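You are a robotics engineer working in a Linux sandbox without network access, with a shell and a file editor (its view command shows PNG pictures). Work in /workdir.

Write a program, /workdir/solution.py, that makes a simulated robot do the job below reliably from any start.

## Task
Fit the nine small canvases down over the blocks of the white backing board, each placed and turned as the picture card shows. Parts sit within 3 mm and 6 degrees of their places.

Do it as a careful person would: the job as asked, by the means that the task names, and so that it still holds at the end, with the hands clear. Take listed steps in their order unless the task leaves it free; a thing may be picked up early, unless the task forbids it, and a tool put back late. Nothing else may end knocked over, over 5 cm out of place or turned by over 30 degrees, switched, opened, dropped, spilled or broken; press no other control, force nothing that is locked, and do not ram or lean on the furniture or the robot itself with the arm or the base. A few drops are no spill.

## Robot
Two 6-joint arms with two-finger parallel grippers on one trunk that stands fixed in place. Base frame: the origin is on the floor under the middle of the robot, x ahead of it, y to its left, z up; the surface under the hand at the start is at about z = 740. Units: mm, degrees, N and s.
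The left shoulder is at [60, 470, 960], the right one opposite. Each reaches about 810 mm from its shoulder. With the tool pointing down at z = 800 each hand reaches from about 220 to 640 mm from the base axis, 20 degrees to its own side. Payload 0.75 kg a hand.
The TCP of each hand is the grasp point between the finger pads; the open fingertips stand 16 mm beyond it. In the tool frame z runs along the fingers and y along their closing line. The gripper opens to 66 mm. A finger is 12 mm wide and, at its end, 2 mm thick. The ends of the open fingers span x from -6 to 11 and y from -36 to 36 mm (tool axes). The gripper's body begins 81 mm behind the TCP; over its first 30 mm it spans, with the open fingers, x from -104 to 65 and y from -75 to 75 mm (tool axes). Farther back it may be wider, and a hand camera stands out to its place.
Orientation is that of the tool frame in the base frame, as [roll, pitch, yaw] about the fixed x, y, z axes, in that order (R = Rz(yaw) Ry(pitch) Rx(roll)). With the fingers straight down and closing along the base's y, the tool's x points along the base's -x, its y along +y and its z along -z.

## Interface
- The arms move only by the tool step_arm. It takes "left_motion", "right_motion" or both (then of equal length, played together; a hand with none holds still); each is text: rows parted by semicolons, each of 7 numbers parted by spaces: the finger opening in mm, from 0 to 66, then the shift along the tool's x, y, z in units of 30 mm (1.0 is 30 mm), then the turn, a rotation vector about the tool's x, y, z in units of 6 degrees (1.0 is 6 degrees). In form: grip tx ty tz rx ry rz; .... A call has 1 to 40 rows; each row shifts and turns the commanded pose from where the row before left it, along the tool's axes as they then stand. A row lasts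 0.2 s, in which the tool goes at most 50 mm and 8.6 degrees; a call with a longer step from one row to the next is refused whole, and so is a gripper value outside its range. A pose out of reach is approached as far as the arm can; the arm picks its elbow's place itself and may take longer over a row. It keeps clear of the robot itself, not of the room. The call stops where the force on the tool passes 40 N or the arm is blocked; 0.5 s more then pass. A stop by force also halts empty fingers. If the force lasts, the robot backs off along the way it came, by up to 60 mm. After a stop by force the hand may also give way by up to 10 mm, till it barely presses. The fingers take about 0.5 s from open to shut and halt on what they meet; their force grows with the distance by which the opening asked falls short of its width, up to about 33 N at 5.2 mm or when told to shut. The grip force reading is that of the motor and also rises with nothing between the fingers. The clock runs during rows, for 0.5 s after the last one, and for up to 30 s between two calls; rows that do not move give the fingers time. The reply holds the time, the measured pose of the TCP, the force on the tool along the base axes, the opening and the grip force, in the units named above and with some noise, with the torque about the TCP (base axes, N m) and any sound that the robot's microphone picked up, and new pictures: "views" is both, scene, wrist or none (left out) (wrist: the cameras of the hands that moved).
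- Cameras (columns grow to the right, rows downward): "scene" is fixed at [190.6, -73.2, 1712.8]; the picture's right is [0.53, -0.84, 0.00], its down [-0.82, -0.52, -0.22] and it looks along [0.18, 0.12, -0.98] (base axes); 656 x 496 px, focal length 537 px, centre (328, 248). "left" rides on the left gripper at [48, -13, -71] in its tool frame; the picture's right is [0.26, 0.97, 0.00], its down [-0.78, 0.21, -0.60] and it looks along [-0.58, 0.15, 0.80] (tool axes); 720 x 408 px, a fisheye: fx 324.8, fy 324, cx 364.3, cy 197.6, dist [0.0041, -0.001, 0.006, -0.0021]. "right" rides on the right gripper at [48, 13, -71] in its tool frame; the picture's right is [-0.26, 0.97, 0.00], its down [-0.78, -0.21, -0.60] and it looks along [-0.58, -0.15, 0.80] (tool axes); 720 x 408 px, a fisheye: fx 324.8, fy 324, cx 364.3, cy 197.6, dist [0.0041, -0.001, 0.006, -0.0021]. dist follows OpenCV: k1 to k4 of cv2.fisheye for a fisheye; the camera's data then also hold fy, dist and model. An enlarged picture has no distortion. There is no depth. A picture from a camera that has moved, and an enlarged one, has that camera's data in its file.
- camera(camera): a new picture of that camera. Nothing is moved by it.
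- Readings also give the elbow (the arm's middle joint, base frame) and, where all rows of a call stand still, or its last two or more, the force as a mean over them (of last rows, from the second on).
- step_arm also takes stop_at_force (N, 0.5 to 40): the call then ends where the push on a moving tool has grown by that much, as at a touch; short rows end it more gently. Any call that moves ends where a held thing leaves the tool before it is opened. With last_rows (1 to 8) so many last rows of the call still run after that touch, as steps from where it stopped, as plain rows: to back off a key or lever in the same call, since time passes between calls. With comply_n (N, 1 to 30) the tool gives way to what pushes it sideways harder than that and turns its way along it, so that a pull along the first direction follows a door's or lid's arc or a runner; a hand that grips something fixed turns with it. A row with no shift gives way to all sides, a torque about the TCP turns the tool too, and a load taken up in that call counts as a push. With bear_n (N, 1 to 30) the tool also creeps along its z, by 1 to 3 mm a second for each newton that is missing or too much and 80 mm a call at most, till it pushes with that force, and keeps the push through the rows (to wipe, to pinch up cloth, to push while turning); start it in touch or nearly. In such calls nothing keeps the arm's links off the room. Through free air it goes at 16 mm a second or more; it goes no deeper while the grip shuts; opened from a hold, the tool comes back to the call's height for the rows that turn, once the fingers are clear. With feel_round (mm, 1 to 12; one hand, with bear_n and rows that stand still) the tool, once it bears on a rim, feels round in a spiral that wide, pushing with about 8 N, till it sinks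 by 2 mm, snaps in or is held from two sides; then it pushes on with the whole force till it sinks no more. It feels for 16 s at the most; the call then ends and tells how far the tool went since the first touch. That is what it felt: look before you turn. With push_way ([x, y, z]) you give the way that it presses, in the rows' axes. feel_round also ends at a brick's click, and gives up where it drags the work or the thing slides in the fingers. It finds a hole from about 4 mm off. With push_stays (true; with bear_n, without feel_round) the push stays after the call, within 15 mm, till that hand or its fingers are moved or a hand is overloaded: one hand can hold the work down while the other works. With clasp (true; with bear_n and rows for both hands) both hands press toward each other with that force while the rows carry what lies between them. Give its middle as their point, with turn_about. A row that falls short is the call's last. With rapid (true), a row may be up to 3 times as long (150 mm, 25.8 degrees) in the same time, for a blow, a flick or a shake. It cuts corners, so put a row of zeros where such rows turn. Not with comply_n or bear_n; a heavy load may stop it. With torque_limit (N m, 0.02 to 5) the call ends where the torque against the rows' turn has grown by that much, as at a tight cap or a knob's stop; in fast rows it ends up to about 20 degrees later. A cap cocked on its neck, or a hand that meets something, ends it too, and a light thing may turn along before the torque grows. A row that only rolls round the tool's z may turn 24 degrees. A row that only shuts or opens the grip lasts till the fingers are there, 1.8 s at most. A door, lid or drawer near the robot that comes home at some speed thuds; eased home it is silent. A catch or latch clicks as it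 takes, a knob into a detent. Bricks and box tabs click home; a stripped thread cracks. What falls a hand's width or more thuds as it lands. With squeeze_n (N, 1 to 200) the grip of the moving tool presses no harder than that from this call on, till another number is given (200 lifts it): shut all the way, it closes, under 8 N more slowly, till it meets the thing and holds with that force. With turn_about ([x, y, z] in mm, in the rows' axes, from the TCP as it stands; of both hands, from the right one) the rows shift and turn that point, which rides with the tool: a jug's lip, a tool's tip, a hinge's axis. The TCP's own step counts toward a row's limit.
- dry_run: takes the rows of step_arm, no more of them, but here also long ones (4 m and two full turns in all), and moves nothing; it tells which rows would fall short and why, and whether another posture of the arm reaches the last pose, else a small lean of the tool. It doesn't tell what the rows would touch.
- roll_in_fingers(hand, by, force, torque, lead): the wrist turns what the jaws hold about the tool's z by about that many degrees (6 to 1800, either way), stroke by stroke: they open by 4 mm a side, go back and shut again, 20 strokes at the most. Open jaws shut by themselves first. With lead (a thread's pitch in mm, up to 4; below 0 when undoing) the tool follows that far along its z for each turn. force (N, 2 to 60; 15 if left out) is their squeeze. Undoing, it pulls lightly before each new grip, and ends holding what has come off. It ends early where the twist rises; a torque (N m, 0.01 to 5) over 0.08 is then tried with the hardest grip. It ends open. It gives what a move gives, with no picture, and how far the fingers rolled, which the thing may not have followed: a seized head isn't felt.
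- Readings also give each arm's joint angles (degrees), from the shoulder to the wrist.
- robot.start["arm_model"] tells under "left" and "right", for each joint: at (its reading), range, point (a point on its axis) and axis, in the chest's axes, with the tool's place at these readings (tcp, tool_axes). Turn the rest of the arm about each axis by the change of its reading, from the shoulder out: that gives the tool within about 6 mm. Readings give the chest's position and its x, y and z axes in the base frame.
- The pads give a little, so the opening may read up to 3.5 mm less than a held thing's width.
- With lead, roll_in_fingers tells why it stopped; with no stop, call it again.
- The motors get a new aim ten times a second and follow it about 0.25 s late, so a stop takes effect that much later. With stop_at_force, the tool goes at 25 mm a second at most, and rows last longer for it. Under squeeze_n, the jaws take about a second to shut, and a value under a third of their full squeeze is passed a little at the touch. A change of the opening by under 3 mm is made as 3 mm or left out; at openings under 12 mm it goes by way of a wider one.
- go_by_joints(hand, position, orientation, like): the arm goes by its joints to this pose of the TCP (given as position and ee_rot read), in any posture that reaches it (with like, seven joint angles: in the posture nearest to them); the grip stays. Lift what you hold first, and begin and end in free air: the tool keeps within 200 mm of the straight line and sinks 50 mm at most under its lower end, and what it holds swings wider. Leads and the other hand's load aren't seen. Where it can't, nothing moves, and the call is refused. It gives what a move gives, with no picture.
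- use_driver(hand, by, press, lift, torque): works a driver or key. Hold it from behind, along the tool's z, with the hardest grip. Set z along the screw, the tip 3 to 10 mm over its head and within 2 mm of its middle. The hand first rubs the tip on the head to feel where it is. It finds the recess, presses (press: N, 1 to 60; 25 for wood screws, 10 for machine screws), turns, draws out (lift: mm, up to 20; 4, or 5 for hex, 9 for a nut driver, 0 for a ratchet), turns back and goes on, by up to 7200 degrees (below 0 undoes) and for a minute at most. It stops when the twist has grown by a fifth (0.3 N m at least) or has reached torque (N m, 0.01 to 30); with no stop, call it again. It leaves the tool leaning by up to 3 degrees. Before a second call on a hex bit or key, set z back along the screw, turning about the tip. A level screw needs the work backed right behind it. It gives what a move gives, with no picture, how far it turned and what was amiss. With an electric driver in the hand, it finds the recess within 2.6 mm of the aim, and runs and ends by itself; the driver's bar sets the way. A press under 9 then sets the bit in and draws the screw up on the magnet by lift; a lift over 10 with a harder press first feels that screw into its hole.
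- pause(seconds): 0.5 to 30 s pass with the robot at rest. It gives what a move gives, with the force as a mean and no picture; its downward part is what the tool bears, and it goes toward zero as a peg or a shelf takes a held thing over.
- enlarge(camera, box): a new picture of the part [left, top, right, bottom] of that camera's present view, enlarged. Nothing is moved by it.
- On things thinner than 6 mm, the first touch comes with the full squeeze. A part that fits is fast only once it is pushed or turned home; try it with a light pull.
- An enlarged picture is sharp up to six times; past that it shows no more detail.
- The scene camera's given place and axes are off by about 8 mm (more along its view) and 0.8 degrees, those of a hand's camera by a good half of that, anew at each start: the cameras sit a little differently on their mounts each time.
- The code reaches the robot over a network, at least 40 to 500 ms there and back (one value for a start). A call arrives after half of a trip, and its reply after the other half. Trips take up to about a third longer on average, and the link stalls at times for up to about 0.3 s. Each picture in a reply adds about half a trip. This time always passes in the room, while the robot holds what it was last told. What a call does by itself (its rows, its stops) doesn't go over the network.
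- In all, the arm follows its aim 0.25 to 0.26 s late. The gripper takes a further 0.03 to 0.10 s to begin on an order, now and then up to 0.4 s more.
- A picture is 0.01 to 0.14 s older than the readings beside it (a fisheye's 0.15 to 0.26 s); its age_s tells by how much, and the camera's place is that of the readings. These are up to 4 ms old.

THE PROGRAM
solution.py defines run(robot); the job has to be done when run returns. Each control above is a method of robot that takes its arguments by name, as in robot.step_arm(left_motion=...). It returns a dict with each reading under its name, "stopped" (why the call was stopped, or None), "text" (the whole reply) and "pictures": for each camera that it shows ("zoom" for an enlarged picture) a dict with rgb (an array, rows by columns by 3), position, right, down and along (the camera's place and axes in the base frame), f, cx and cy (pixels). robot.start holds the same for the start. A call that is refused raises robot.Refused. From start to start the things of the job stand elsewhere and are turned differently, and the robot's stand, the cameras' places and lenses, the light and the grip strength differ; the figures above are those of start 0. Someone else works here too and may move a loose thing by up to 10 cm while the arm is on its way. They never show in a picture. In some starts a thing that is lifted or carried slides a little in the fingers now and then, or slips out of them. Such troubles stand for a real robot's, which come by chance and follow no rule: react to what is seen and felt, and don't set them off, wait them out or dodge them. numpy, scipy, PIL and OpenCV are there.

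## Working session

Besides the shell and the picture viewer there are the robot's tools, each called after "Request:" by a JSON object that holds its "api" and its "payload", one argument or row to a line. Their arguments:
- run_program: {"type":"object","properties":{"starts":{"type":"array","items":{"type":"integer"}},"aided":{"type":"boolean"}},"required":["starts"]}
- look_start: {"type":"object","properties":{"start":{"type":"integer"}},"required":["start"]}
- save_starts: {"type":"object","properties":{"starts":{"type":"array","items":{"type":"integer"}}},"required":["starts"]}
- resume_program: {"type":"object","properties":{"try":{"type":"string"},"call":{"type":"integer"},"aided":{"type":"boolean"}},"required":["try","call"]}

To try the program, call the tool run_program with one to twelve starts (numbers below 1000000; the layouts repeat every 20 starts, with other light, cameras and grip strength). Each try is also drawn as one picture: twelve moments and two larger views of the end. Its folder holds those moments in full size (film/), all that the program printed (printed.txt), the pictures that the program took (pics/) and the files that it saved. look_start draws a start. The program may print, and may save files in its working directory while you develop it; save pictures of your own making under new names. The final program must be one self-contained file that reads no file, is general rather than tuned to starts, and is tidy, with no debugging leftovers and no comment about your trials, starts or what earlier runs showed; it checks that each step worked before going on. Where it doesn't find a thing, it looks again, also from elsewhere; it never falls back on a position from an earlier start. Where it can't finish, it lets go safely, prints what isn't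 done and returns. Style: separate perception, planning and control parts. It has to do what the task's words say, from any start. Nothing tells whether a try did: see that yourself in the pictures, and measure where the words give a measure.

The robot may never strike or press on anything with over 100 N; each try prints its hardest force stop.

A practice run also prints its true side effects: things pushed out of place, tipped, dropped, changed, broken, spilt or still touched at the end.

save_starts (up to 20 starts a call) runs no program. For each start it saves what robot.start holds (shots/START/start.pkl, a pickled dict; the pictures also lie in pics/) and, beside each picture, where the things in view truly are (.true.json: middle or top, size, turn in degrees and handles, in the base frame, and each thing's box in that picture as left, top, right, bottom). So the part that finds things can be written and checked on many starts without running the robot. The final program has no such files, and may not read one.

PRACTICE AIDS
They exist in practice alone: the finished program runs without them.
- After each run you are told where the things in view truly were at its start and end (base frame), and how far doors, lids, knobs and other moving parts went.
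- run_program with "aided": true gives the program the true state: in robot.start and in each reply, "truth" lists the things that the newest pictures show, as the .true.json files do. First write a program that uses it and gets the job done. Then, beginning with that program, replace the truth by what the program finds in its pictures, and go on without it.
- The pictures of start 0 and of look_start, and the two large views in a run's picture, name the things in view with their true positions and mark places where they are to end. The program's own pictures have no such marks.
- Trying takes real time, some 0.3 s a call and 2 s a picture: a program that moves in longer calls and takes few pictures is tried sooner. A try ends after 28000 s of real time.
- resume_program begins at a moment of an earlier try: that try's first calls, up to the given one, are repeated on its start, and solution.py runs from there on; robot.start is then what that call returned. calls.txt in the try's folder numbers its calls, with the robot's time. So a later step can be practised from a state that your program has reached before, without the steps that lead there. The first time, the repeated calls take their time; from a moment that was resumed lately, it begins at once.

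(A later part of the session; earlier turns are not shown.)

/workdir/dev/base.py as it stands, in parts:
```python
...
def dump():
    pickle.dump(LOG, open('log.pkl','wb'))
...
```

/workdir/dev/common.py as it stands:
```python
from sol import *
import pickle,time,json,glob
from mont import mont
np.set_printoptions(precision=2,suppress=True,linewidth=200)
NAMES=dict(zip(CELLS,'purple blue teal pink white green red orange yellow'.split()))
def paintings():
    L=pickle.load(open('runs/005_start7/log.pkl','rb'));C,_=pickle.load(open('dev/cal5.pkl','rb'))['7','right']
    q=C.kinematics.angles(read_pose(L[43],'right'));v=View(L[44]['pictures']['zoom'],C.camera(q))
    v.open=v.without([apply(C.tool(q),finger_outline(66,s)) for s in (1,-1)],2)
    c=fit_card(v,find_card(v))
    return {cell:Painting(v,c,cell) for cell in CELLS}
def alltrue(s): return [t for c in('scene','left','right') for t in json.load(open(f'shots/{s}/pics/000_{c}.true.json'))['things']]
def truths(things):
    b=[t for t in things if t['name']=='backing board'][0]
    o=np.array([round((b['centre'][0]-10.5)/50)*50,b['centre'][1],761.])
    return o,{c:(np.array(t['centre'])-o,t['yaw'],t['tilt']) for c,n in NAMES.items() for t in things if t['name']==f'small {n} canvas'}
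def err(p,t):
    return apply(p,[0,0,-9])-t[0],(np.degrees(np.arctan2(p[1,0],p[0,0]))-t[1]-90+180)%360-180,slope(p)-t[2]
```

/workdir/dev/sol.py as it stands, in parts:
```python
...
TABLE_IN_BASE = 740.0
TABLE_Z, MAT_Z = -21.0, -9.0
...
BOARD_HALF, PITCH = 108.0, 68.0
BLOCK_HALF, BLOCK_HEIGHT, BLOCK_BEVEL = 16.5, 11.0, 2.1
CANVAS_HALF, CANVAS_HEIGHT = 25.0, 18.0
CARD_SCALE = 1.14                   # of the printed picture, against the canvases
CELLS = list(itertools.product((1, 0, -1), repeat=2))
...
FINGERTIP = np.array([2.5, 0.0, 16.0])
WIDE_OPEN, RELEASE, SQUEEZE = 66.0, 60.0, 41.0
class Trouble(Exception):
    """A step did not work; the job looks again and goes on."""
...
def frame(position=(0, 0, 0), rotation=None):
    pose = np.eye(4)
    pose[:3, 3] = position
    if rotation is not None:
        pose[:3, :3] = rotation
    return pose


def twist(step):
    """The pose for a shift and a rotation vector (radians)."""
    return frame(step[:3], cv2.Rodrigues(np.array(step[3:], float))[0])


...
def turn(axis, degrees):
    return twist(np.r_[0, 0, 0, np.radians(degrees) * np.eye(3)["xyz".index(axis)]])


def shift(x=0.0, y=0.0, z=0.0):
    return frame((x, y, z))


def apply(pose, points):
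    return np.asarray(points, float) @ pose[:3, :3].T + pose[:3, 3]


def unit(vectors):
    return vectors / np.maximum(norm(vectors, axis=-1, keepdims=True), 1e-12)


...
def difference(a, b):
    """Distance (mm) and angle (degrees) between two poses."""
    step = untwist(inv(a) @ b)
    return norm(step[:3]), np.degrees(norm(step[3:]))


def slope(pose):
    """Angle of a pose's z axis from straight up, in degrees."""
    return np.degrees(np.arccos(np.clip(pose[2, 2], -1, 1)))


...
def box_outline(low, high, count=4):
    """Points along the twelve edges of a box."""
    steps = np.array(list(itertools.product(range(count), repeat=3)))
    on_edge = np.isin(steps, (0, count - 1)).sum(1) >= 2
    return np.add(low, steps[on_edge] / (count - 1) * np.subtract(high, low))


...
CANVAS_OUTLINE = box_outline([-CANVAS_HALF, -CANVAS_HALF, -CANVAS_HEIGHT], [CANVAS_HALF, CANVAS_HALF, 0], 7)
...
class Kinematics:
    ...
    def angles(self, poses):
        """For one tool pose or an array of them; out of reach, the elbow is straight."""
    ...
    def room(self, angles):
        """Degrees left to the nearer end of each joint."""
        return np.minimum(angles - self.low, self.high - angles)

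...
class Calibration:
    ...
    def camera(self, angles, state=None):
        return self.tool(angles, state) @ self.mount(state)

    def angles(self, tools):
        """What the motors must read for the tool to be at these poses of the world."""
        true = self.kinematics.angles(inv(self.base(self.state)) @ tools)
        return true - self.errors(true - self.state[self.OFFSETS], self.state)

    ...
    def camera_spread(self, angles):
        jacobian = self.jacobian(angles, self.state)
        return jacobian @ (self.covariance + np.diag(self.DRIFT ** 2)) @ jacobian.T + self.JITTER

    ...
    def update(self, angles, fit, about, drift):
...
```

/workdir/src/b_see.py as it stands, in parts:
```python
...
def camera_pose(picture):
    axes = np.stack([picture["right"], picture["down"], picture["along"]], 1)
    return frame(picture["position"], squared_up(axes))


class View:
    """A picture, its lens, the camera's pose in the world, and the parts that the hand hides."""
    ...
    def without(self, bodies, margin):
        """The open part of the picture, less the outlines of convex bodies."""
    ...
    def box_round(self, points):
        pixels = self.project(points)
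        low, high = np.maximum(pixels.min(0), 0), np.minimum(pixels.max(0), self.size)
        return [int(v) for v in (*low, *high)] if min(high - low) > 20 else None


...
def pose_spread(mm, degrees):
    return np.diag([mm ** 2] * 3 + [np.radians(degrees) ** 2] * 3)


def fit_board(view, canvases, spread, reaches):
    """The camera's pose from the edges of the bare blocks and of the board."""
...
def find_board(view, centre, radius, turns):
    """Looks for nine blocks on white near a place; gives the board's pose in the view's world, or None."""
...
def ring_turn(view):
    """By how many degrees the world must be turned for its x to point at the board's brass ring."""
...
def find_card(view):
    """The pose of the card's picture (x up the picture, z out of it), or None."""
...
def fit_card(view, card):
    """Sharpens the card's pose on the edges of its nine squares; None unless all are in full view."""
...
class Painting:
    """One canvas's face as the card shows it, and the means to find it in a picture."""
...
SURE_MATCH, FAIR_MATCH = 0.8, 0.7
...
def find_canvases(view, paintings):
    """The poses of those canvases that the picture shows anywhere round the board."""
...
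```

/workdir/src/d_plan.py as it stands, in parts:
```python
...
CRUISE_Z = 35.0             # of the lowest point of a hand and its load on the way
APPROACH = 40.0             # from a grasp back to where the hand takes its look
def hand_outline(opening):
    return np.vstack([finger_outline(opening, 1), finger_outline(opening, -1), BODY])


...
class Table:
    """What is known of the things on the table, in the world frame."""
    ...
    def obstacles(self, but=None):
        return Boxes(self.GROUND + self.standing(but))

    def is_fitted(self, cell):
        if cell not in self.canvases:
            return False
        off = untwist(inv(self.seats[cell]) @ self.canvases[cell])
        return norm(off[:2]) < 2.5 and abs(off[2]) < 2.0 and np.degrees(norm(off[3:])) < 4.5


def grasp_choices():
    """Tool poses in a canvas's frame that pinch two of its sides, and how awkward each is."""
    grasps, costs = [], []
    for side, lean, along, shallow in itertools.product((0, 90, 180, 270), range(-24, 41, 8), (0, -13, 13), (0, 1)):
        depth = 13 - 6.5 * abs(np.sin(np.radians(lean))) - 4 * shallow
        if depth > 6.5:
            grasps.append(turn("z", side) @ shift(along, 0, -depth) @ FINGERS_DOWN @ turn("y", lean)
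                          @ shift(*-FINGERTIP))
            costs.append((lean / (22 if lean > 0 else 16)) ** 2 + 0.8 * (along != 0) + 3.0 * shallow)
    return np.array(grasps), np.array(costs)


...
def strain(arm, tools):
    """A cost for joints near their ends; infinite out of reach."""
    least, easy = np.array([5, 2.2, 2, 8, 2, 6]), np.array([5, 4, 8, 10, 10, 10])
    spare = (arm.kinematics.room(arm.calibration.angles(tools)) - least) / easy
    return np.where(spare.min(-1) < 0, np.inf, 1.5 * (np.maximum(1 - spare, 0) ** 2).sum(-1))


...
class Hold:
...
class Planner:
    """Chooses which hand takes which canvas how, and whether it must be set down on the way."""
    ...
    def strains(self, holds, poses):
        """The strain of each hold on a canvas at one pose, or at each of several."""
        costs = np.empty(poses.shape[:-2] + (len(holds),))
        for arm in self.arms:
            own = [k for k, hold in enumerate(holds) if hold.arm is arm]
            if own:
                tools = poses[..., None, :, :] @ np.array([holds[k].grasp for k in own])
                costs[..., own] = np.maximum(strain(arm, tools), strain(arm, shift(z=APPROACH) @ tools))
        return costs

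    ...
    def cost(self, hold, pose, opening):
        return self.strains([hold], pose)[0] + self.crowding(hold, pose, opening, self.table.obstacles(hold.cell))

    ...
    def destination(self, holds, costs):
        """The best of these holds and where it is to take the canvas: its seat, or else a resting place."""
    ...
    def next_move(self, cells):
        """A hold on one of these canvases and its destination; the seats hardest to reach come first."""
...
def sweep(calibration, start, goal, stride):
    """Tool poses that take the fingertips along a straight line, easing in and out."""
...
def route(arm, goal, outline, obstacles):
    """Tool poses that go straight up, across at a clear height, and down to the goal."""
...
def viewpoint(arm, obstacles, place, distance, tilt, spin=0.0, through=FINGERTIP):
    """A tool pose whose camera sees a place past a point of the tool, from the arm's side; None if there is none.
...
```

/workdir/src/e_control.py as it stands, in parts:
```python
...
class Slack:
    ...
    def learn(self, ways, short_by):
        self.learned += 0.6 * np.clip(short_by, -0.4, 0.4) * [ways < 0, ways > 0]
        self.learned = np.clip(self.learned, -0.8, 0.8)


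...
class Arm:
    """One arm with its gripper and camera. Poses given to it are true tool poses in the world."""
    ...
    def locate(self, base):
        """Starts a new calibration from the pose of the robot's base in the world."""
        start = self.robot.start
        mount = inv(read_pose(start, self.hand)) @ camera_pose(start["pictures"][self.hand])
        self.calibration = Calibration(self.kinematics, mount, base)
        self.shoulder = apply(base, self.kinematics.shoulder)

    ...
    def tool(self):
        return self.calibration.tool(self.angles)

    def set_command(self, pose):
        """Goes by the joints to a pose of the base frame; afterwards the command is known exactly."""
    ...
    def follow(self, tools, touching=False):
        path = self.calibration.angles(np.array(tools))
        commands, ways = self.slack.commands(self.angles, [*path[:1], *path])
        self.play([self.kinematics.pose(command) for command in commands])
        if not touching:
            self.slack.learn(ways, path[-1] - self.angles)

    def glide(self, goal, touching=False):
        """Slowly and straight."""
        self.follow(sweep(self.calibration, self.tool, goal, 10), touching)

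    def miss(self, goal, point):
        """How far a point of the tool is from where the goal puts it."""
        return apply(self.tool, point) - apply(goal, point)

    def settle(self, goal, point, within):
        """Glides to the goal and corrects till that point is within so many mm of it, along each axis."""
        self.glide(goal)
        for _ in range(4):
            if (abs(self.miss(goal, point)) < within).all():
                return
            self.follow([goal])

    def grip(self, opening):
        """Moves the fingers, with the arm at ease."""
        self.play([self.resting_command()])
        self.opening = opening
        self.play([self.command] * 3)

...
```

```bash
cd /workdir; sed -i 's/self.slack.commands(self.angles, \[\*path\[:1\], \*path\])/self.slack.commands(self.angles, path)/' src/e_control.py; cat > src/f_job.py <<'E'


# ------------------------------------------------------------------------- the job

class Job:
    MOST_STEPS = 90
    CALIBRATION_VIEWS = ((240, 10, 0), (210, 30, 0), (190, 10, 75), (170, 10, 150), (190, 25, -150), (170, 10, -75))
    BETWEEN_FINGERS = (-30.0, 0.0, -12.0)
    CARD_PLACES = [(280, y, 100) for y in (-60, -130, 10, -200, 80)]
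    SEARCH_PLACES = [(x, side * y, 0) for side in (1, -1) for x, y in
                     ((-130, 60), (-110, 220), (0, 200), (110, 220), (90, 50), (100, 350), (-90, 350))]

    def __init__(self, robot):
        self.robot = robot
        self.arms = [Arm(robot, "left"), Arm(robot, "right")]
        self.working = None         # the arm that is away from its home
        self.held = None
        self.table = self.planner = self.scene_pose = None
        self.paintings = {}
        self.searches = 0
        self.confirmed = set()      # cells that were seen fitted since the last canvas was handled

    # -- getting about

    def travel(self, arm, goal):
        if self.working is not arm:
            self.park()
        self.working = arm
        outline = hand_outline(arm.width)
        if self.held:
            outline = np.vstack([outline, apply(inv(self.held.grasp), CANVAS_OUTLINE)])
        arm.follow(route(arm, goal, outline, self.table.obstacles()))

    def park(self):
        arm = self.working
        if arm:
            self.travel(arm, arm.calibration.tool(arm.kinematics.angles(arm.home)))
            self.working = None

    def go_to_see(self, place, distance, tilt, arms=None, **aim):
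        """Brings a hand's camera to bear on a place; gives that arm, or None if none can."""
        nearest = sorted(self.arms, key=lambda arm: norm(arm.shoulder - place) - 60 * (arm is self.working))
        for arm in arms or nearest:
            goal = viewpoint(arm, self.table.obstacles(), place, distance, tilt, **aim)
            if goal is not None:
                self.travel(arm, goal)
                return arm
        return None

    # -- looking

    def enlarged(self, camera, view, points):
        box = view.box_round(points)
        return box and self.robot.enlarge(camera=camera, box=box)["pictures"]["zoom"]

    def scene_view(self):
        return View(self.robot.camera(camera="scene")["pictures"]["scene"], self.scene_pose)

    def look(self, arm):
        """Takes a picture with a hand and brings up to date all that it shows."""
        view = arm.view()
        if self.held:
            self.check_hold(view)
            view.open = view.without([apply(arm.tool @ inv(self.held.grasp), CANVAS_OUTLINE)], 3)
        spread = 4 * arm.calibration.camera_spread(arm.angles) + pose_spread(1, 0.3)
        fit = fit_board(view, self.table.canvases.values(), spread, (10, 5, 2))
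        if fit and len(fit.matched) > 60:
            arm.calibration.learn(arm.angles, fit)
            view.pose = arm.calibration.camera(arm.angles)
        for cell, pose in list(self.table.canvases.items()):
            if norm(pose[:3, 3] - view.pose[:3, 3]) < 290 and self.paintings[cell].look(view, pose, 0.6):
                self.follow_canvas(view, cell, pose)
        return view

    def follow_canvas(self, view, cell, expected):
        painting = self.paintings[cell]
        pose, match = painting.fit(view, expected, pose_spread(4, 4))
        if match < FAIR_MATCH and painting.look(view, expected, 0.85):
            pose, match = painting.search(view, expected[:3, 3], 24)
            if match < FAIR_MATCH:
                del self.table.canvases[cell]
        if match >= FAIR_MATCH:
            self.table.canvases[cell] = pose
            if self.table.is_fitted(cell):
                self.confirmed.add(cell)

    def check_hold(self, view):
        """Measures how the canvas sits in the fingers."""
        hold = self.held
        expected, painting = hold.arm.tool @ inv(hold.grasp), self.paintings[hold.cell]
        pose, match = painting.fit(view, expected, pose_spread(4, 6))
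        for angle, drop in itertools.product((0, 15, -15, 30, -30), (0, 6)):
            if match > FAIR_MATCH:
                break
            swung = hold.arm.tool @ shift(*FINGERTIP) @ turn("y", angle) @ shift(*-FINGERTIP) @ inv(hold.grasp)
            pose, match = painting.fit(view, shift(z=-drop) @ swung, pose_spread(6, 12), (7, 4, 2, 0.8))
        if match < FAIR_MATCH:
            raise Trouble("the canvas is not seen in the fingers")
        hold.grasp = inv(pose) @ hold.arm.tool

    def missing(self):
        held = self.held and self.held.cell
        return {cell: self.paintings[cell] for cell in CELLS if cell not in self.table.canvases and cell != held}

    def search(self):
        """Looks for the canvases whose place is not known: from above, then with the hands."""
        self.park()
        scene = self.scene_view()
        for y in (210, -210, 0, 380, -380):
            if self.missing():
                picture = self.enlarged("scene", scene, box_outline([-210, y - 125, 0], [220, y + 125, 20]))
                if picture:
                    self.table.canvases.update(find_canvases(View(picture, self.scene_pose), self.missing()))
        for place in self.SEARCH_PLACES:
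            arm = self.missing() and self.go_to_see(place, 230, 10)
            if arm:
                self.table.canvases.update(find_canvases(self.look(arm), self.missing()))

    # -- getting ready

    def find_the_board(self):
        """Sets up the world frame, from the scene camera or else from a hand's."""
        middle, turns = shift(450, 0, TABLE_IN_BASE - TABLE_Z), range(-42, 43, 6)
        picture = self.robot.camera(camera="scene")["pictures"]["scene"]
        scene = View(picture, camera_pose(picture))
        board = find_board(scene, middle, 330, turns)
        for arm, x in itertools.product(self.arms, (350, 450)):
            if board is None:
                arm.locate(np.eye(4))
                arm.set_command(shift(x - arm.home[0, 3], -0.7 * arm.home[1, 3]) @ arm.home)
                board = find_board(arm.view(), middle, 330, turns)
                arm.set_command(arm.home)
        if board is None:
            raise Trouble("the backing board is not to be seen")
        self.scene_pose = scene.pose = inv(board) @ scene.pose
        ring = None
        picture = self.enlarged("scene", scene, box_outline([-135, -135, 0], [135, 135, 11]))
        fit = picture and fit_board(View(picture, scene.pose), [], pose_spread(30, 2), (20, 10, 4, 2))
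        if fit and len(fit.matched) > 150:
            self.scene_pose = fit.pose
            ring = ring_turn(View(picture, fit.pose))
        self.table = Table(inv(board), ring or 0)
        self.planner = Planner(self.arms, self.table)
        for arm in self.arms:
            arm.locate(inv(board))

    def calibrate(self, arm):
        """Learns where the hand truly is, by looking at the board from several sides."""
        sightings = arm.calibration.sightings
        for distance, tilt, spin in 2 * self.CALIBRATION_VIEWS:
            if len(sightings) == len(self.CALIBRATION_VIEWS):
                return
            if not self.go_to_see((0, 0, 0), distance, tilt, [arm], spin=spin):
                continue
            view = arm.view()
            spread = 4 * arm.calibration.camera_spread(arm.angles) + pose_spread(1, 0.3)
            if len(sightings) < 3:
                board = find_board(view, np.eye(4), 54, range(-12, 13, 3))
                if board is None:
                    continue
                view.pose, spread = inv(board) @ view.pose, pose_spread(10, 5)
            fit = fit_board(view, [], spread, (20, 12, 8, 4, 2))
            if fit and len(fit.matched) > 100:
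                arm.calibration.learn(arm.angles, fit)
        if len(sightings) < 4:
            raise Trouble(f"the {arm.hand} hand's camera does not make out the board")

    def read_card_in(self, camera, view, view_of):
        """Tries to take the nine paintings from an enlarged picture of the card; gives the card's pose if seen."""
        card = find_card(view)
        if card is None:
            return None
        half = 1.5 * PITCH * CARD_SCALE
        picture = self.enlarged(camera, view, apply(card, box_outline([-half, -half, 0], [half, half, 0])))
        close = picture and view_of(picture)
        fitted = close and fit_card(close, card)
        if fitted is not None:
            paintings = {cell: Painting(close, fitted, cell) for cell in CELLS}
            if all(painting.whole for painting in paintings.values()):
                self.paintings, self.table.card = paintings, fitted
        return card

    def read_card(self):
        seen = find_card(self.scene_view())
        places = ([] if seen is None else [seen[:3, 3]]) + self.CARD_PLACES
        for distance in (430, 480, 430, 500) * 3:
            if not places:
                break
            arm = self.go_to_see(places.pop(0), distance, 68, through=self.BETWEEN_FINGERS)
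            seen = arm and self.read_card_in(arm.hand, arm.view(), arm.view)
            if self.paintings:
                return
            if seen is not None:
                places.insert(0, seen[:3, 3])
        self.park()
        self.read_card_in("scene", self.scene_view(), lambda picture: View(picture, self.scene_pose))
        if not self.paintings:
            raise Trouble("the picture card cannot be read")

    # -- handling

    def pick(self, hold):
        arm, cell, canvases = hold.arm, hold.cell, self.table.canvases
        planned = canvases[cell]
        self.travel(arm, planned @ shift(z=APPROACH) @ hold.grasp)
        self.look(arm)
        if cell not in canvases or self.table.is_fitted(cell):
            return
        pose = canvases[cell]
        if max(difference(pose, planned)) > 12 or self.planner.cost(hold, pose, WIDE_OPEN) == np.inf:
            return
        self.confirmed.clear()
        arm.settle(pose @ shift(z=19) @ hold.grasp, FINGERTIP, (1.5, 1.5, 3))
        arm.settle(pose @ hold.grasp, FINGERTIP, (2, 2, 1.2))
        if norm(arm.miss(pose @ hold.grasp, FINGERTIP)) > 4.5:
            raise Trouble("the fingers did not get down beside the canvas")
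        arm.grip(SQUEEZE)
        del canvases[cell]
        self.held = Hold(arm, cell, inv(pose) @ arm.tool)
        if not self.is_gripping():
            raise Trouble("the fingers did not close on the canvas")
        arm.glide(shift(z=30) @ arm.tool)

    def is_gripping(self):
        return abs(self.held.arm.width - 2 * CANVAS_HALF + 1) < 4

    def deliver(self):
        hold, arm = self.held, self.held.arm
        move = self.planner.destination([hold], np.zeros(1))
        if move is None:
            raise Trouble("there is no place to put the canvas")
        target = move[1]
        self.travel(arm, shift(*target[:2, 3], CRUISE_Z + CANVAS_HEIGHT) @ frame(rotation=target[:3, :3]) @ hold.grasp)
        self.look(arm)
        if self.planner.cost(hold, target, RELEASE) == np.inf:
            return
        self.lower(hold, target)
        self.let_go()
        self.look(arm)

    def lower(self, hold, target):
        """Brings the held canvas straight down till it rests where it should."""
        arm, goal = hold.arm, target @ hold.grasp
        middle = apply(inv(hold.grasp), [0, 0, -CANVAS_HEIGHT])
        arm.settle(shift(z=BLOCK_HEIGHT + 5) @ goal, middle, (0.9, 0.9, 3))
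        for beyond in (3, 10, 20):
            arm.glide(shift(z=-beyond) @ goal, touching=True)
            if arm.miss(goal, middle)[2] < 1.5:
                return
        arm.glide(shift(z=20) @ arm.tool)
        raise Trouble("the canvas did not go down")

    def let_go(self):
        hold, arm = self.held, self.held.arm
        pose = arm.tool @ inv(hold.grasp)
        arm.grip(RELEASE)
        self.held = None
        self.table.canvases[hold.cell] = pose
        arm.glide(shift(z=APPROACH) @ arm.tool)
        arm.grip(WIDE_OPEN)

    def recover(self):
        """After trouble: if the canvas is gone from the fingers, opens them and looks where it went."""
        if self.held and not self.is_gripping():
            arm = self.held.arm
            self.let_go()
            self.table.canvases.update(find_canvases(self.look(arm), self.missing()))

    # -- the whole

    def step(self):
        """Does the next thing that is needed; False once there is none."""
        loose = [cell for cell in self.table.canvases if not self.table.is_fitted(cell)]
        unconfirmed = [cell for cell in self.table.canvases if cell not in self.confirmed]
        if self.held:
            self.deliver()
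        elif self.missing() and self.searches < 8:
            self.searches += 1
            self.search()
        elif loose:
            move = self.planner.next_move(loose)
            if move is None:
                return False
            self.attempt = move[0]
            self.pick(move[0])
        elif unconfirmed:
            arm = self.go_to_see(self.table.seats[unconfirmed[0]][:3, 3] / 2, 200, 10)
            self.look(arm)
        else:
            return False
        return True

    def work(self):
        for arm in self.arms:
            arm.set_command(arm.home)
        self.find_the_board()
        for arm in self.arms:
            self.calibrate(arm)
        self.read_card()
        for _ in range(self.MOST_STEPS):
            try:
                if not self.step():
                    break
            except Trouble as trouble:
                print("Trying again:", trouble)
                self.recover()
        self.park()


def run(robot):
    job = Job(robot)
    try:
        job.work()
    except Trouble as trouble:
        print("Given up:", trouble)
    undone = [cell for cell in CELLS if not (job.table and job.table.is_fitted(cell))]
    print(f"Not fitted: {undone}" if undone else "All nine canvases are fitted.")
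E
cat > dev/tail.py <<'E'


# ======================================================================= development only
import pickle as _pickle, traceback as _tb, time as _time
np.set_printoptions(precision=1, suppress=True, linewidth=200)
_NAMES = dict(zip(CELLS, 'purple blue teal pink white green red orange yellow'.split()))
_out = None
_calls = []
def log(*a):
    print(f"[{len(_calls)}]", *a, file=_out, flush=True)
class _Proxy:
    def __init__(s, robot):
        s.robot = robot; s.start = robot.start; s.Refused = robot.Refused
    def __getattr__(s, name):
        def call(**kw):
            r = getattr(s.robot, name)(**kw)
            keep = {k: v for k, v in r.items() if k != 'pictures'}
            keep['pictures'] = {c: {k: v for k, v in p.items() if k != 'rgb'} for c, p in r.get('pictures', {}).items()}
            _calls.append((name, kw, keep))
            if r['stopped']: log('STOPPED', r['stopped'])
            return r
        return call
def _brief(p):
    return f"{p[:3,3]} yaw {np.degrees(np.arctan2(p[1,0],p[0,0])):.1f} slope {slope(p):.1f}"
def _wrap(cls, name, before=None, after=None):
    f = getattr(cls, name)
    def g(s, *a, **k):
        state = before(s, *a, **k) if before else None
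        r = f(s, *a, **k)
        if after: after(s, state, r, *a, **k)
        return r
    setattr(cls, name, g)
def _lean(g): return np.degrees(np.arctan2(g[2, 0], -g[2, 2]))
def _grasp(g): return f"tip {apply(g, FINGERTIP)} lean {_lean(g):.1f} roll {np.degrees(np.arcsin(g[2,1])):.1f} side {np.degrees(np.arctan2(-g[0,1], g[1,1])):.1f}"
_wrap(Job, 'pick', before=lambda s, h: log('PICK', h.arm.hand, _NAMES[h.cell], _brief(s.table.canvases[h.cell]), _grasp(h.grasp), 't', h.arm.reply['time']))
_wrap(Job, 'lower', before=lambda s, h, t, *a: log(' LOWER', _NAMES[h.cell], 'SEAT' if t is s.table.seats[h.cell] else 'REST', _brief(t)))
_wrap(Job, 'check_hold', before=lambda s, v: s.held.grasp, after=lambda s, g, r, v: log('  hold', _grasp(s.held.grasp), '| was', _grasp(g), 'w', s.held.arm.width,
      'match %.2f' % s.paintings[s.held.cell].match(v, s.held.arm.tool @ inv(s.held.grasp))))
_wrap(Job, 'search', before=lambda s: log('SEARCH', [_NAMES[c] for c in s.missing()]),
      after=lambda s, st, r: log(' found', {_NAMES[c][:3]: p[:3, 3].round().astype(int).tolist() for c, p in s.table.canvases.items()}))
def _followed(s, st, r, v, c, e):
    p = s.table.canvases.get(c)
    if p is None: log('  LOST', _NAMES[c], _brief(e))
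    elif c in getattr(s, '_fresh', ()) or max(difference(p, e)) > 3 or p is e:
        log('  saw', _NAMES[c], 'unmatched' if p is e else _brief(inv(s.table.seats[c]) @ p if norm(p[:2,3]-s.table.seats[c][:2,3]) < 25 else p), 'moved %.1f %.1f' % difference(p, e), 'match %.2f' % s.paintings[c].match(v, p))
        s._fresh = [x for x in getattr(s, '_fresh', ()) if x != c]
_wrap(Job, 'follow_canvas', after=_followed)
_wrap(Job, 'let_go', before=lambda s, *a: setattr(s, '_fresh', [s.held.cell]))
_wrap(Job, 'recover', before=lambda s, *a: log('TROUBLE', _tb.format_exc().splitlines()[-1]))
_wrap(Job, 'read_card', after=lambda s, st, r: log('CARD', s.table.card[:3, 3], s.table.card[:3, 2] * 100))
_wrap(Job, 'find_the_board', after=lambda s, st, r: log('BOARD', _brief(inv(s.table.base))))
_wrap(Job, 'calibrate', after=lambda s, st, r, a: log('CAL', a.hand, a.calibration.state[6:12], a.calibration.state[14:17], np.sqrt(np.diag(a.calibration.covariance))[14:17]))
def _surprise(s, q, f):
    e = inv(s.camera(q)) @ f.pose
    log('  board', len(f.matched), 'surprise', s.camera(q)[:3, :3] @ (apply(e, [0, -20, 110]) - [0, -20, 110]))
_wrap(Calibration, 'learn', before=_surprise)
_wrap(Arm, 'settle', before=lambda s, *a: len(_calls), after=lambda s, n, r, g, p, w: log('  settle', len(_calls) - n, s.miss(g, p), 'rot %.1f' % difference(s.tool, g)[1]))
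_wrap(Arm, 'glide', after=lambda s, st, r, g, touching=False: touching and log('  touch', s.miss(g, FINGERTIP), s.reply[s.hand + '_contact_force']))
_run = run
def run(robot):
    global _out
    _out = open('log.txt', 'w')
    t = _time.process_time()
    try:
        _run(_Proxy(robot))
    except BaseException:
        log(_tb.format_exc()); raise
    finally:
        log('cpu', round(_time.process_time() - t))
        _pickle.dump(({k: v for k, v in robot.start.items()}, _calls), open('calls.pkl', 'wb'))
E
cat > build.sh <<'E'
#!/bin/sh
cd /workdir
cat src/a_head.py src/b_see.py src/c_model.py src/d_plan.py src/e_control.py src/f_job.py > dev/sol.py
if [ "$1" = final ]; then cp dev/sol.py solution.py; else cat dev/sol.py dev/tail.py > solution.py; fi
python3 -c "import ast;ast.parse(open('solution.py').read())"
E
chmod +x build.sh; ./build.sh
cat > dev/layouts.py <<'E'
from common import *
def layout(s):
    o,T=truths(alltrue(s))
    P={}
    for c,(p,yaw,tilt) in T.items():
        R=turn('z',yaw+90)
        if tilt>3:
            d=np.array([p[0]*(abs(p[0])>145),p[1]*(abs(p[1])>285)]);d=unit(np.sign(d))
            R=twist(np.r_[0,0,0,np.radians(tilt)*np.array([-d[1],d[0],0])])@R
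        P[c]=shift(*p)@R@shift(z=9)
    return o,P
class Fake:
    def __init__(s,S): s.start=S
def setup(s,seed=None):
    S=pickle.load(open(f'shots/{s}/start.pkl','rb'));o,P=layout(s)
    arms=[Arm(Fake(S),h) for h in('left','right')];base=shift(*-o)
    T=Table(base,0);T.canvases=P
    T.card=shift(285,-40,100)@frame(rotation=np.array([[.5,0,-.866],[0,1,0],[.866,0,.5]]))
    for a in arms:
        a.locate(base)
        if seed is not None: a.calibration.state[6:12]=np.random.default_rng(seed+(a.hand=='left')).normal(size=6)*[.8,.5,.5,2.5,2,2]
        a.angles=a.kinematics.angles(a.home)
    return o,arms,T,Planner(arms,T)
def lean(g): return round(np.degrees(np.arctan2(g[2,0],-g[2,2])))
if __name__=='__main__':
  import sys
  for s in map(int,sys.argv[1:]):
    try:o,arms,T,Pl=setup(s,s*7)
    except IndexError: continue
    t=time.time();out=[]
    for a in arms:
        out.append(''.join('-' if viewpoint(a,T.obstacles(),(0,0,0),d,ti,sp) is None else '+' for d,ti,sp in Job.CALIBRATION_VIEWS))
    for k in range(30):
        loose=[c for c in CELLS if not T.is_fitted(c)]
        if not loose: break
        m=Pl.next_move(loose)
        if m is None: out.append('STUCK '+str([NAMES[c] for c in loose]));break
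        h,tg=m;a=h.arm
        try:
            g=T.canvases[h.cell]@shift(z=APPROACH)@h.grasp
            n=len(route(a,g,hand_outline(66),T.obstacles()));a.angles=a.calibration.angles(shift(z=30)@T.canvases.pop(h.cell)@h.grasp)
            g=shift(z=35)@tg@h.grasp
            n2=len(route(a,g,np.vstack([hand_outline(50),apply(inv(h.grasp),CANVAS_OUTLINE)]),T.obstacles()));a.angles=a.calibration.angles(g)
        except Trouble: out.append('NOROUTE')
        T.canvases[h.cell]=tg
        out.append(f"{NAMES[h.cell][:3]}:{a.hand[0]}{lean(h.grasp)}"+('' if tg is T.seats[h.cell] else f"→({tg[0,3]:.0f},{tg[1,3]:.0f})"))
    print(s,o[:2],round(time.time()-t),' '.join(out),flush=True)
E
(python3 dev/layouts.py 0 1 2 3 5 6 7 8 > /tmp/l1 2>&1 & python3 dev/layouts.py 9 10 11 12 14 15 16 18 19 > /tmp/l2 2>&1; wait); cat /tmp/l1 /tmp/l2
```

```text
0 [400.  50.] 6 ++++++ ++++++ tea:l16 pur:r0→(-146,0) pur:l0 blu:l0 pin:r32 whi:l-8 gre:l8 red:r16 ora:r0 yel:l0
1 [400.  50.] 4 ++++++ ++++++ tea:l16 pur:r0→(-146,-30) pur:l0 blu:l0 pin:l-16 whi:l0 gre:l8 red:r16 ora:r0 yel:l16
2 [450. -50.] 5 ++++++ ++++++ pur:r32 blu:l0→(-140,150) blu:r16 pin:r16 tea:l0→(-146,0) tea:r0 whi:l32 gre:l0→(-146,30) gre:r0 red:r0 ora:r32 yel:l32
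3 [450. -50.] 7 ++++++ ++++++ NOROUTE pur:r24→(-105,185) pur:l24 blu:l16→(-140,150) blu:r16 pin:r16 tea:l0→(-146,30) tea:r0 whi:l0→(-146,0) whi:r0 gre:l0→(-146,0) gre:r0 red:r0 ora:r0 yel:r40
5 [450. -50.] 4 ++++++ ++++++ pur:r32 blu:l40 pin:r16 tea:l0→(-146,0) tea:r0 whi:l40 gre:r-24 red:r0 ora:r0 yel:l32
6 [500.   0.] 6 ++++++ ++++++ blu:l40 pur:r0→(-146,30) pur:l24 tea:l16→(-146,30) tea:r24 whi:l24 pin:r40 gre:l40 ora:r8 red:r24 yel:l32→(-140,-150) yel:r0
7 [400.   0.] 5 ++++-+ ++++++ blu:l24 pur:r0→(-146,30) pur:l0 tea:l40 pin:r16 whi:l0 gre:l24 red:r8 ora:r0 yel:l8
8 [400. 100.] 5 ++++++ ++++++ tea:l8 pur:l32 blu:l0 pin:r0→(-140,-150) pin:l0 whi:l-8 gre:l0 red:l24 ora:r16 yel:l-8
9 [450. -50.] 9 ++++++ ++++++ pur:r32 blu:l0→(-140,150) blu:r16 pin:r16 tea:l16→(-146,30) tea:r0 whi:l0→(-146,30) whi:r0 gre:l0→(-146,30) gre:r0 red:r0 ora:r0 yel:l24
10 [450.   0.] 5 ++++++ ++++++ blu:l24 pur:r0→(-146,0) pur:l8 tea:l0→(-146,0) tea:r8 whi:l8 pin:r-24 gre:l24 red:r8 ora:r0 yel:l16
11 [500.   0.] 8 ++++++ ++++++ pur:r0→(-146,30) pur:l24 tea:l0→(-146,0) tea:r24 whi:l24 pin:l40 gre:l40 ora:r8 red:r16→(-146,-30) red:l0 yel:l24 STUCK ['blue']
12 [500.   0.] 7 ++++++ ++++++ pur:r0→(-146,30) pur:l24 tea:r24 whi:l24 pin:r0→(-146,30) pin:l8 gre:l40 ora:r8 red:r24 yel:l24 STUCK ['blue']
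14 [450.  50.] 5 ++++++ ++++++ tea:l40 blu:l16 gre:l16 pur:r0→(-146,0) pur:l0 pin:r40 whi:l0 red:l24 ora:r8 yel:l0
15 [450. -50.] 6 ++++++ ++++++ pur:r0→(-146,30) pur:l16 blu:l40 pin:r16 tea:l-8→(-146,0) tea:r0 NOROUTE whi:l40→(-140,-150) whi:r0 gre:r24 red:r0 ora:r0 yel:l0→(-146,0) yel:r0
16 [450.  50.] 6 ++++++ ++++++ tea:l32 blu:l16 gre:l16 pur:r0→(-146,-30) pur:l0 pin:l16 whi:l0 red:r0→(-146,0) red:l0 ora:r-16 yel:l0
18 [400. -50.] 3 ++++++ ++++++ pur:r16 blu:l24 tea:l0→(-140,150) tea:r8 pin:r8 whi:l16 gre:r-16 red:r0 ora:r0 NOROUTE yel:l24→(-140,150) yel:r8
19 [500.   0.] 7 ++++++ ++++++ pur:r0→(-146,0) pur:l24 tea:l0→(-146,-30) tea:r24 whi:l24 pin:r0→(-146,-30) pin:l8 gre:l0→(-146,-30) gre:r8 ora:r8 red:r8→(-146,-30) red:l0 yel:l8→(-146,0) yel:r0 STUCK ['blue']
```

```bash
cd /workdir; python3 - <<'E'
s=open('src/d_plan.py').read()
s=s.replace("""    for side, lean, along, shallow in itertools.product((0, 90, 180, 270), range(-24, 41, 8), (0, -13, 13), (0, 1)):
        depth""","""    leans = (-24, -16, -8, 0, 8, 16, 24, 32, 38, 43, 47)
    for side, lean, along, shallow in itertools.product((0, 90, 180, 270), leans, (0, -15, 15), (0, 1)):
        depth""")
s=s.replace("[5, 2.2, 2, 8, 2, 6]","[5, 2.4, 2, 8, 2, 6]")
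open('src/d_plan.py','w').write(s)
s=open('dev/layouts.py').read()
s=s.replace("except Trouble: out.append('NOROUTE')","""except Trouble:
            out.append('NOROUTE');ps=np.array(sweep(a.calibration,a.tool,g,36));q=a.calibration.angles(ps)
            print(a.angles,q[-1],a.kinematics.room(q).min(0),a.tool[:3,3],g[:3,3],np.array([T.obstacles().distance(apply(p,hand_outline(66))) for p in ps[::4]]))""")
open('dev/layouts.py','w').write(s)
E
./build.sh; (python3 dev/layouts.py 3 6 11 12 > /tmp/l1 2>&1 & python3 dev/layouts.py 15 18 19 > /tmp/l2 2>&1; wait); cat /tmp/l1 /tmp/l2
```

```text
[ 14.79 -18.95 118.45  -0.    80.5   14.79] [  22.88   79.13   12.    -10.8    87.09 -142.89] [152.13   2.09  -4.   164.23  38.89  32.06] [-199.35 -353.8   241.52] [ 177.91 -202.02   49.19] [ 13.44  27.87  65.31 117.15 130.37  86.2   50.77  32.24  28.23]
3 [450. -50.] 5 ++++++ ++++++ NOROUTE pur:r24→(-105,185) pur:l24 blu:l8→(-140,150) blu:r16 pin:r16 tea:l0→(-146,0) tea:r0 whi:l0→(-146,0) whi:r0 gre:l0→(-146,0) gre:r0 red:r0 ora:r0 yel:r38
6 [500.   0.] 3 ++++++ ++++++ blu:l0→(-35,220) blu:l43 pur:r0→(-146,30) pur:l24 tea:l16→(-146,30) tea:r24 whi:l24 pin:r38 gre:l38 ora:r8 red:r24 yel:l32→(-140,-150) yel:r0
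11 [500.   0.] 5 ++++++ ++++++ blu:l0→(-35,220) blu:l43 pur:r0→(-146,30) pur:l24 tea:l0→(-146,0) tea:r24 whi:l24 pin:l38 gre:l38 ora:r8 red:r-8→(-146,-30) red:l0 yel:l24
12 [500.   0.] 3 ++++++ ++++++ blu:l43 pur:r0→(-146,30) pur:l24 tea:r24 whi:l24 pin:r0→(-146,-30) pin:l8 gre:l38 ora:r8 red:r24 yel:l24
[-58.73  68.88  34.01 -13.14  83.55 -52.86] [-31.55  85.76  -0.25   8.15  80.46 151.1 ] [116.3   -4.54 -16.25 161.85  42.45  23.85] [-139.19   30.     47.48] [177.98 211.79  48.46] [39.96 35.02 24.46 16.95 11.39 19.71 29.82 39.05 37.92 17.25 19.05 27.05]
15 [450. -50.] 4 ++++++ ++++++ pur:r0→(-146,30) pur:l16 blu:l38 pin:r16 tea:l16→(-146,30) tea:r0 NOROUTE whi:l38→(-146,60) whi:r0 gre:r24 red:r0 ora:r0 yel:l0→(-146,0) yel:r0
[-60.56  73.84  24.59  15.78  78.46 112.04] [-31.67  78.7   14.96  -1.59  83.6  158.12] [114.92   2.51  -1.04 159.53  42.38  16.82] [-6.81  0.   56.48] [176.98 173.28  50.16] [22.42 20.03 19.81]
18 [400. -50.] 2 ++++++ ++++++ pur:r16 blu:l24 tea:l0→(-140,150) tea:r8 pin:r8 whi:l16 gre:r-16 red:r0 ora:r0 NOROUTE yel:l24→(-140,150) yel:r8
19 [500.   0.] 6 ++++++ ++++++ blu:l0→(-140,185) blu:r43 pur:r0→(-146,-30) pur:l24 tea:l0→(-146,0) tea:r24 whi:l24 pin:r0→(-146,-30) pin:l8 gre:l0→(-146,-30) gre:r8 ora:r8 red:r8→(-146,-30) red:l0 yel:l8→(-146,30) yel:r0
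```

```bash
cd /workdir; python3 - <<'E'
s=open('src/d_plan.py').read()
s=s.replace("""                tools = poses[..., None, :, :] @ np.array([holds[k].grasp for k in own])
                costs[..., own] = np.maximum(strain(arm, tools), strain(arm, shift(z=APPROACH) @ tools))
""","""                grasps = np.array([holds[k].grasp for k in own])
                costs[..., own] = np.max([strain(arm, stop[..., None, :, :] @ grasps) for stop in stops], 0)
""")
s=s.replace("""        costs = np.empty(poses.shape[:-2] + (len(holds),))
""","""        costs = np.empty(poses.shape[:-2] + (len(holds),))
        stops = poses, poses @ shift(z=APPROACH), shift(z=APPROACH) @ poses
""")
open('src/d_plan.py','w').write(s)
E
./build.sh; (python3 dev/layouts.py 3  > /tmp/l1 2>&1 & python3 dev/layouts.py 15 18 > /tmp/l2 2>&1; wait); cat /tmp/l1 /tmp/l2
```

```text
3 [450. -50.] 6 ++++++ ++++++ pur:r24→(-105,185) pur:l24 blu:l8→(-140,150) blu:r16 pin:r16 tea:l0→(-146,0) tea:r0 whi:l0→(-146,0) whi:r0 gre:l0→(-146,0) gre:r0 red:r0 ora:r0 yel:r38
15 [450. -50.] 7 ++++++ ++++++ pur:r0→(-146,30) pur:l16 blu:l38 pin:r16 tea:l16→(-146,30) tea:r0 whi:l43→(-140,-150) whi:r0 gre:r24 red:r0 ora:r0 yel:l0→(-146,0) yel:r0
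18 [400. -50.] 4 ++++++ ++++++ pur:r16 blu:l24 tea:l0→(-140,150) tea:r8 pin:r8 whi:l16 gre:r-16 red:r0 ora:r0 yel:l24→(-140,150) yel:r8
```

Request:
{"api": "run_program", "payload": {
  "starts": [0]
}}

```text
start 0: the program ran to its end; ended at 609 s after 306 calls; force stops 1, the hardest at 40 N; side effects: none; picture: runs/009_start0/film.png
truly, at the start (base frame, mm): small purple canvas middle [435.0, -221.0, 761.0], turned 103.0 degrees; small blue canvas middle [322.0, 348.0, 761.0], turned 85.0 degrees; small teal canvas middle [484.0, 276.0, 761.0], turned 46.0 degrees; small pink canvas middle [388.0, -106.0, 761.0], turned 163.0 degrees; small white canvas middle [515.0, 362.0, 758.0], turned -51.0 degrees; small green canvas middle [323.0, 270.0, 761.0], turned 109.0 degrees; small red canvas middle [521.0, -181.0, 761.0], turned -68.0 degrees; small orange canvas middle [300.0, -106.0, 761.0], turned 130.0 degrees; small yellow canvas middle [400.0, 260.0, 761.0], turned -85.0 degrees; thick pin middle [365.0, 436.0, 774.0], turned 90.0 degrees; thick pin middle [324.0, 435.0, 774.0], turned 90.0 degrees; thin pin middle [405.0, 476.0, 774.0], turned 90.0 degrees; thin pin middle [366.0, 475.0, 774.0], turned 90.0 degrees; thin pin middle [286.0, 435.0, 774.0], turned 90.0 degrees; backing board middle [411.0, 50.0, 762.0], turned -90.0 degrees; guide peg middle [324.0, 475.0, 765.0], turned 90.0 degrees
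truly, at the end (base frame, mm): small purple canvas middle [470.0, 116.0, 770.0], turned -90.0 degrees; small blue canvas middle [470.0, 49.0, 770.0], turned -90.0 degrees; small teal canvas middle [470.0, -19.0, 770.0], turned -90.0 degrees; small pink canvas middle [401.0, 117.0, 770.0], turned -90.0 degrees; small white canvas middle [401.0, 49.0, 770.0], turned -90.0 degrees; small green canvas middle [402.0, -19.0, 770.0], turned -90.0 degrees; small red canvas middle [334.0, 117.0, 770.0], turned -90.0 degrees; small orange canvas middle [334.0, 49.0, 770.0], turned -90.0 degrees; small yellow canvas middle [334.0, -19.0, 770.0], turned -90.0 degrees; thin pin middle [286.0, 435.0, 774.0], turned 90.0 degrees; thick pin middle [285.0, 474.0, 774.0], turned 90.0 degrees; thick pin middle [324.0, 435.0, 774.0], turned 90.0 degrees; thin pin middle [366.0, 475.0, 774.0], turned 90.0 degrees; thick pin middle [365.0, 436.0, 774.0], turned 90.0 degrees; guide peg middle [324.0, 475.0, 765.0], turned 90.0 degrees; thin pin middle [405.0, 476.0, 774.0], turned 90.0 degrees
Trying again: the canvas did not go down
Trying again: the canvas did not go down
Trying again: the canvas did not go down
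Trying again: the right arm stopped: stopped in row 6 (right hand): the force on the tool passed its limit at 40 N (the readings are from after the stop); the commanded pose is now the measured one
All nine canvases are fitted.
```

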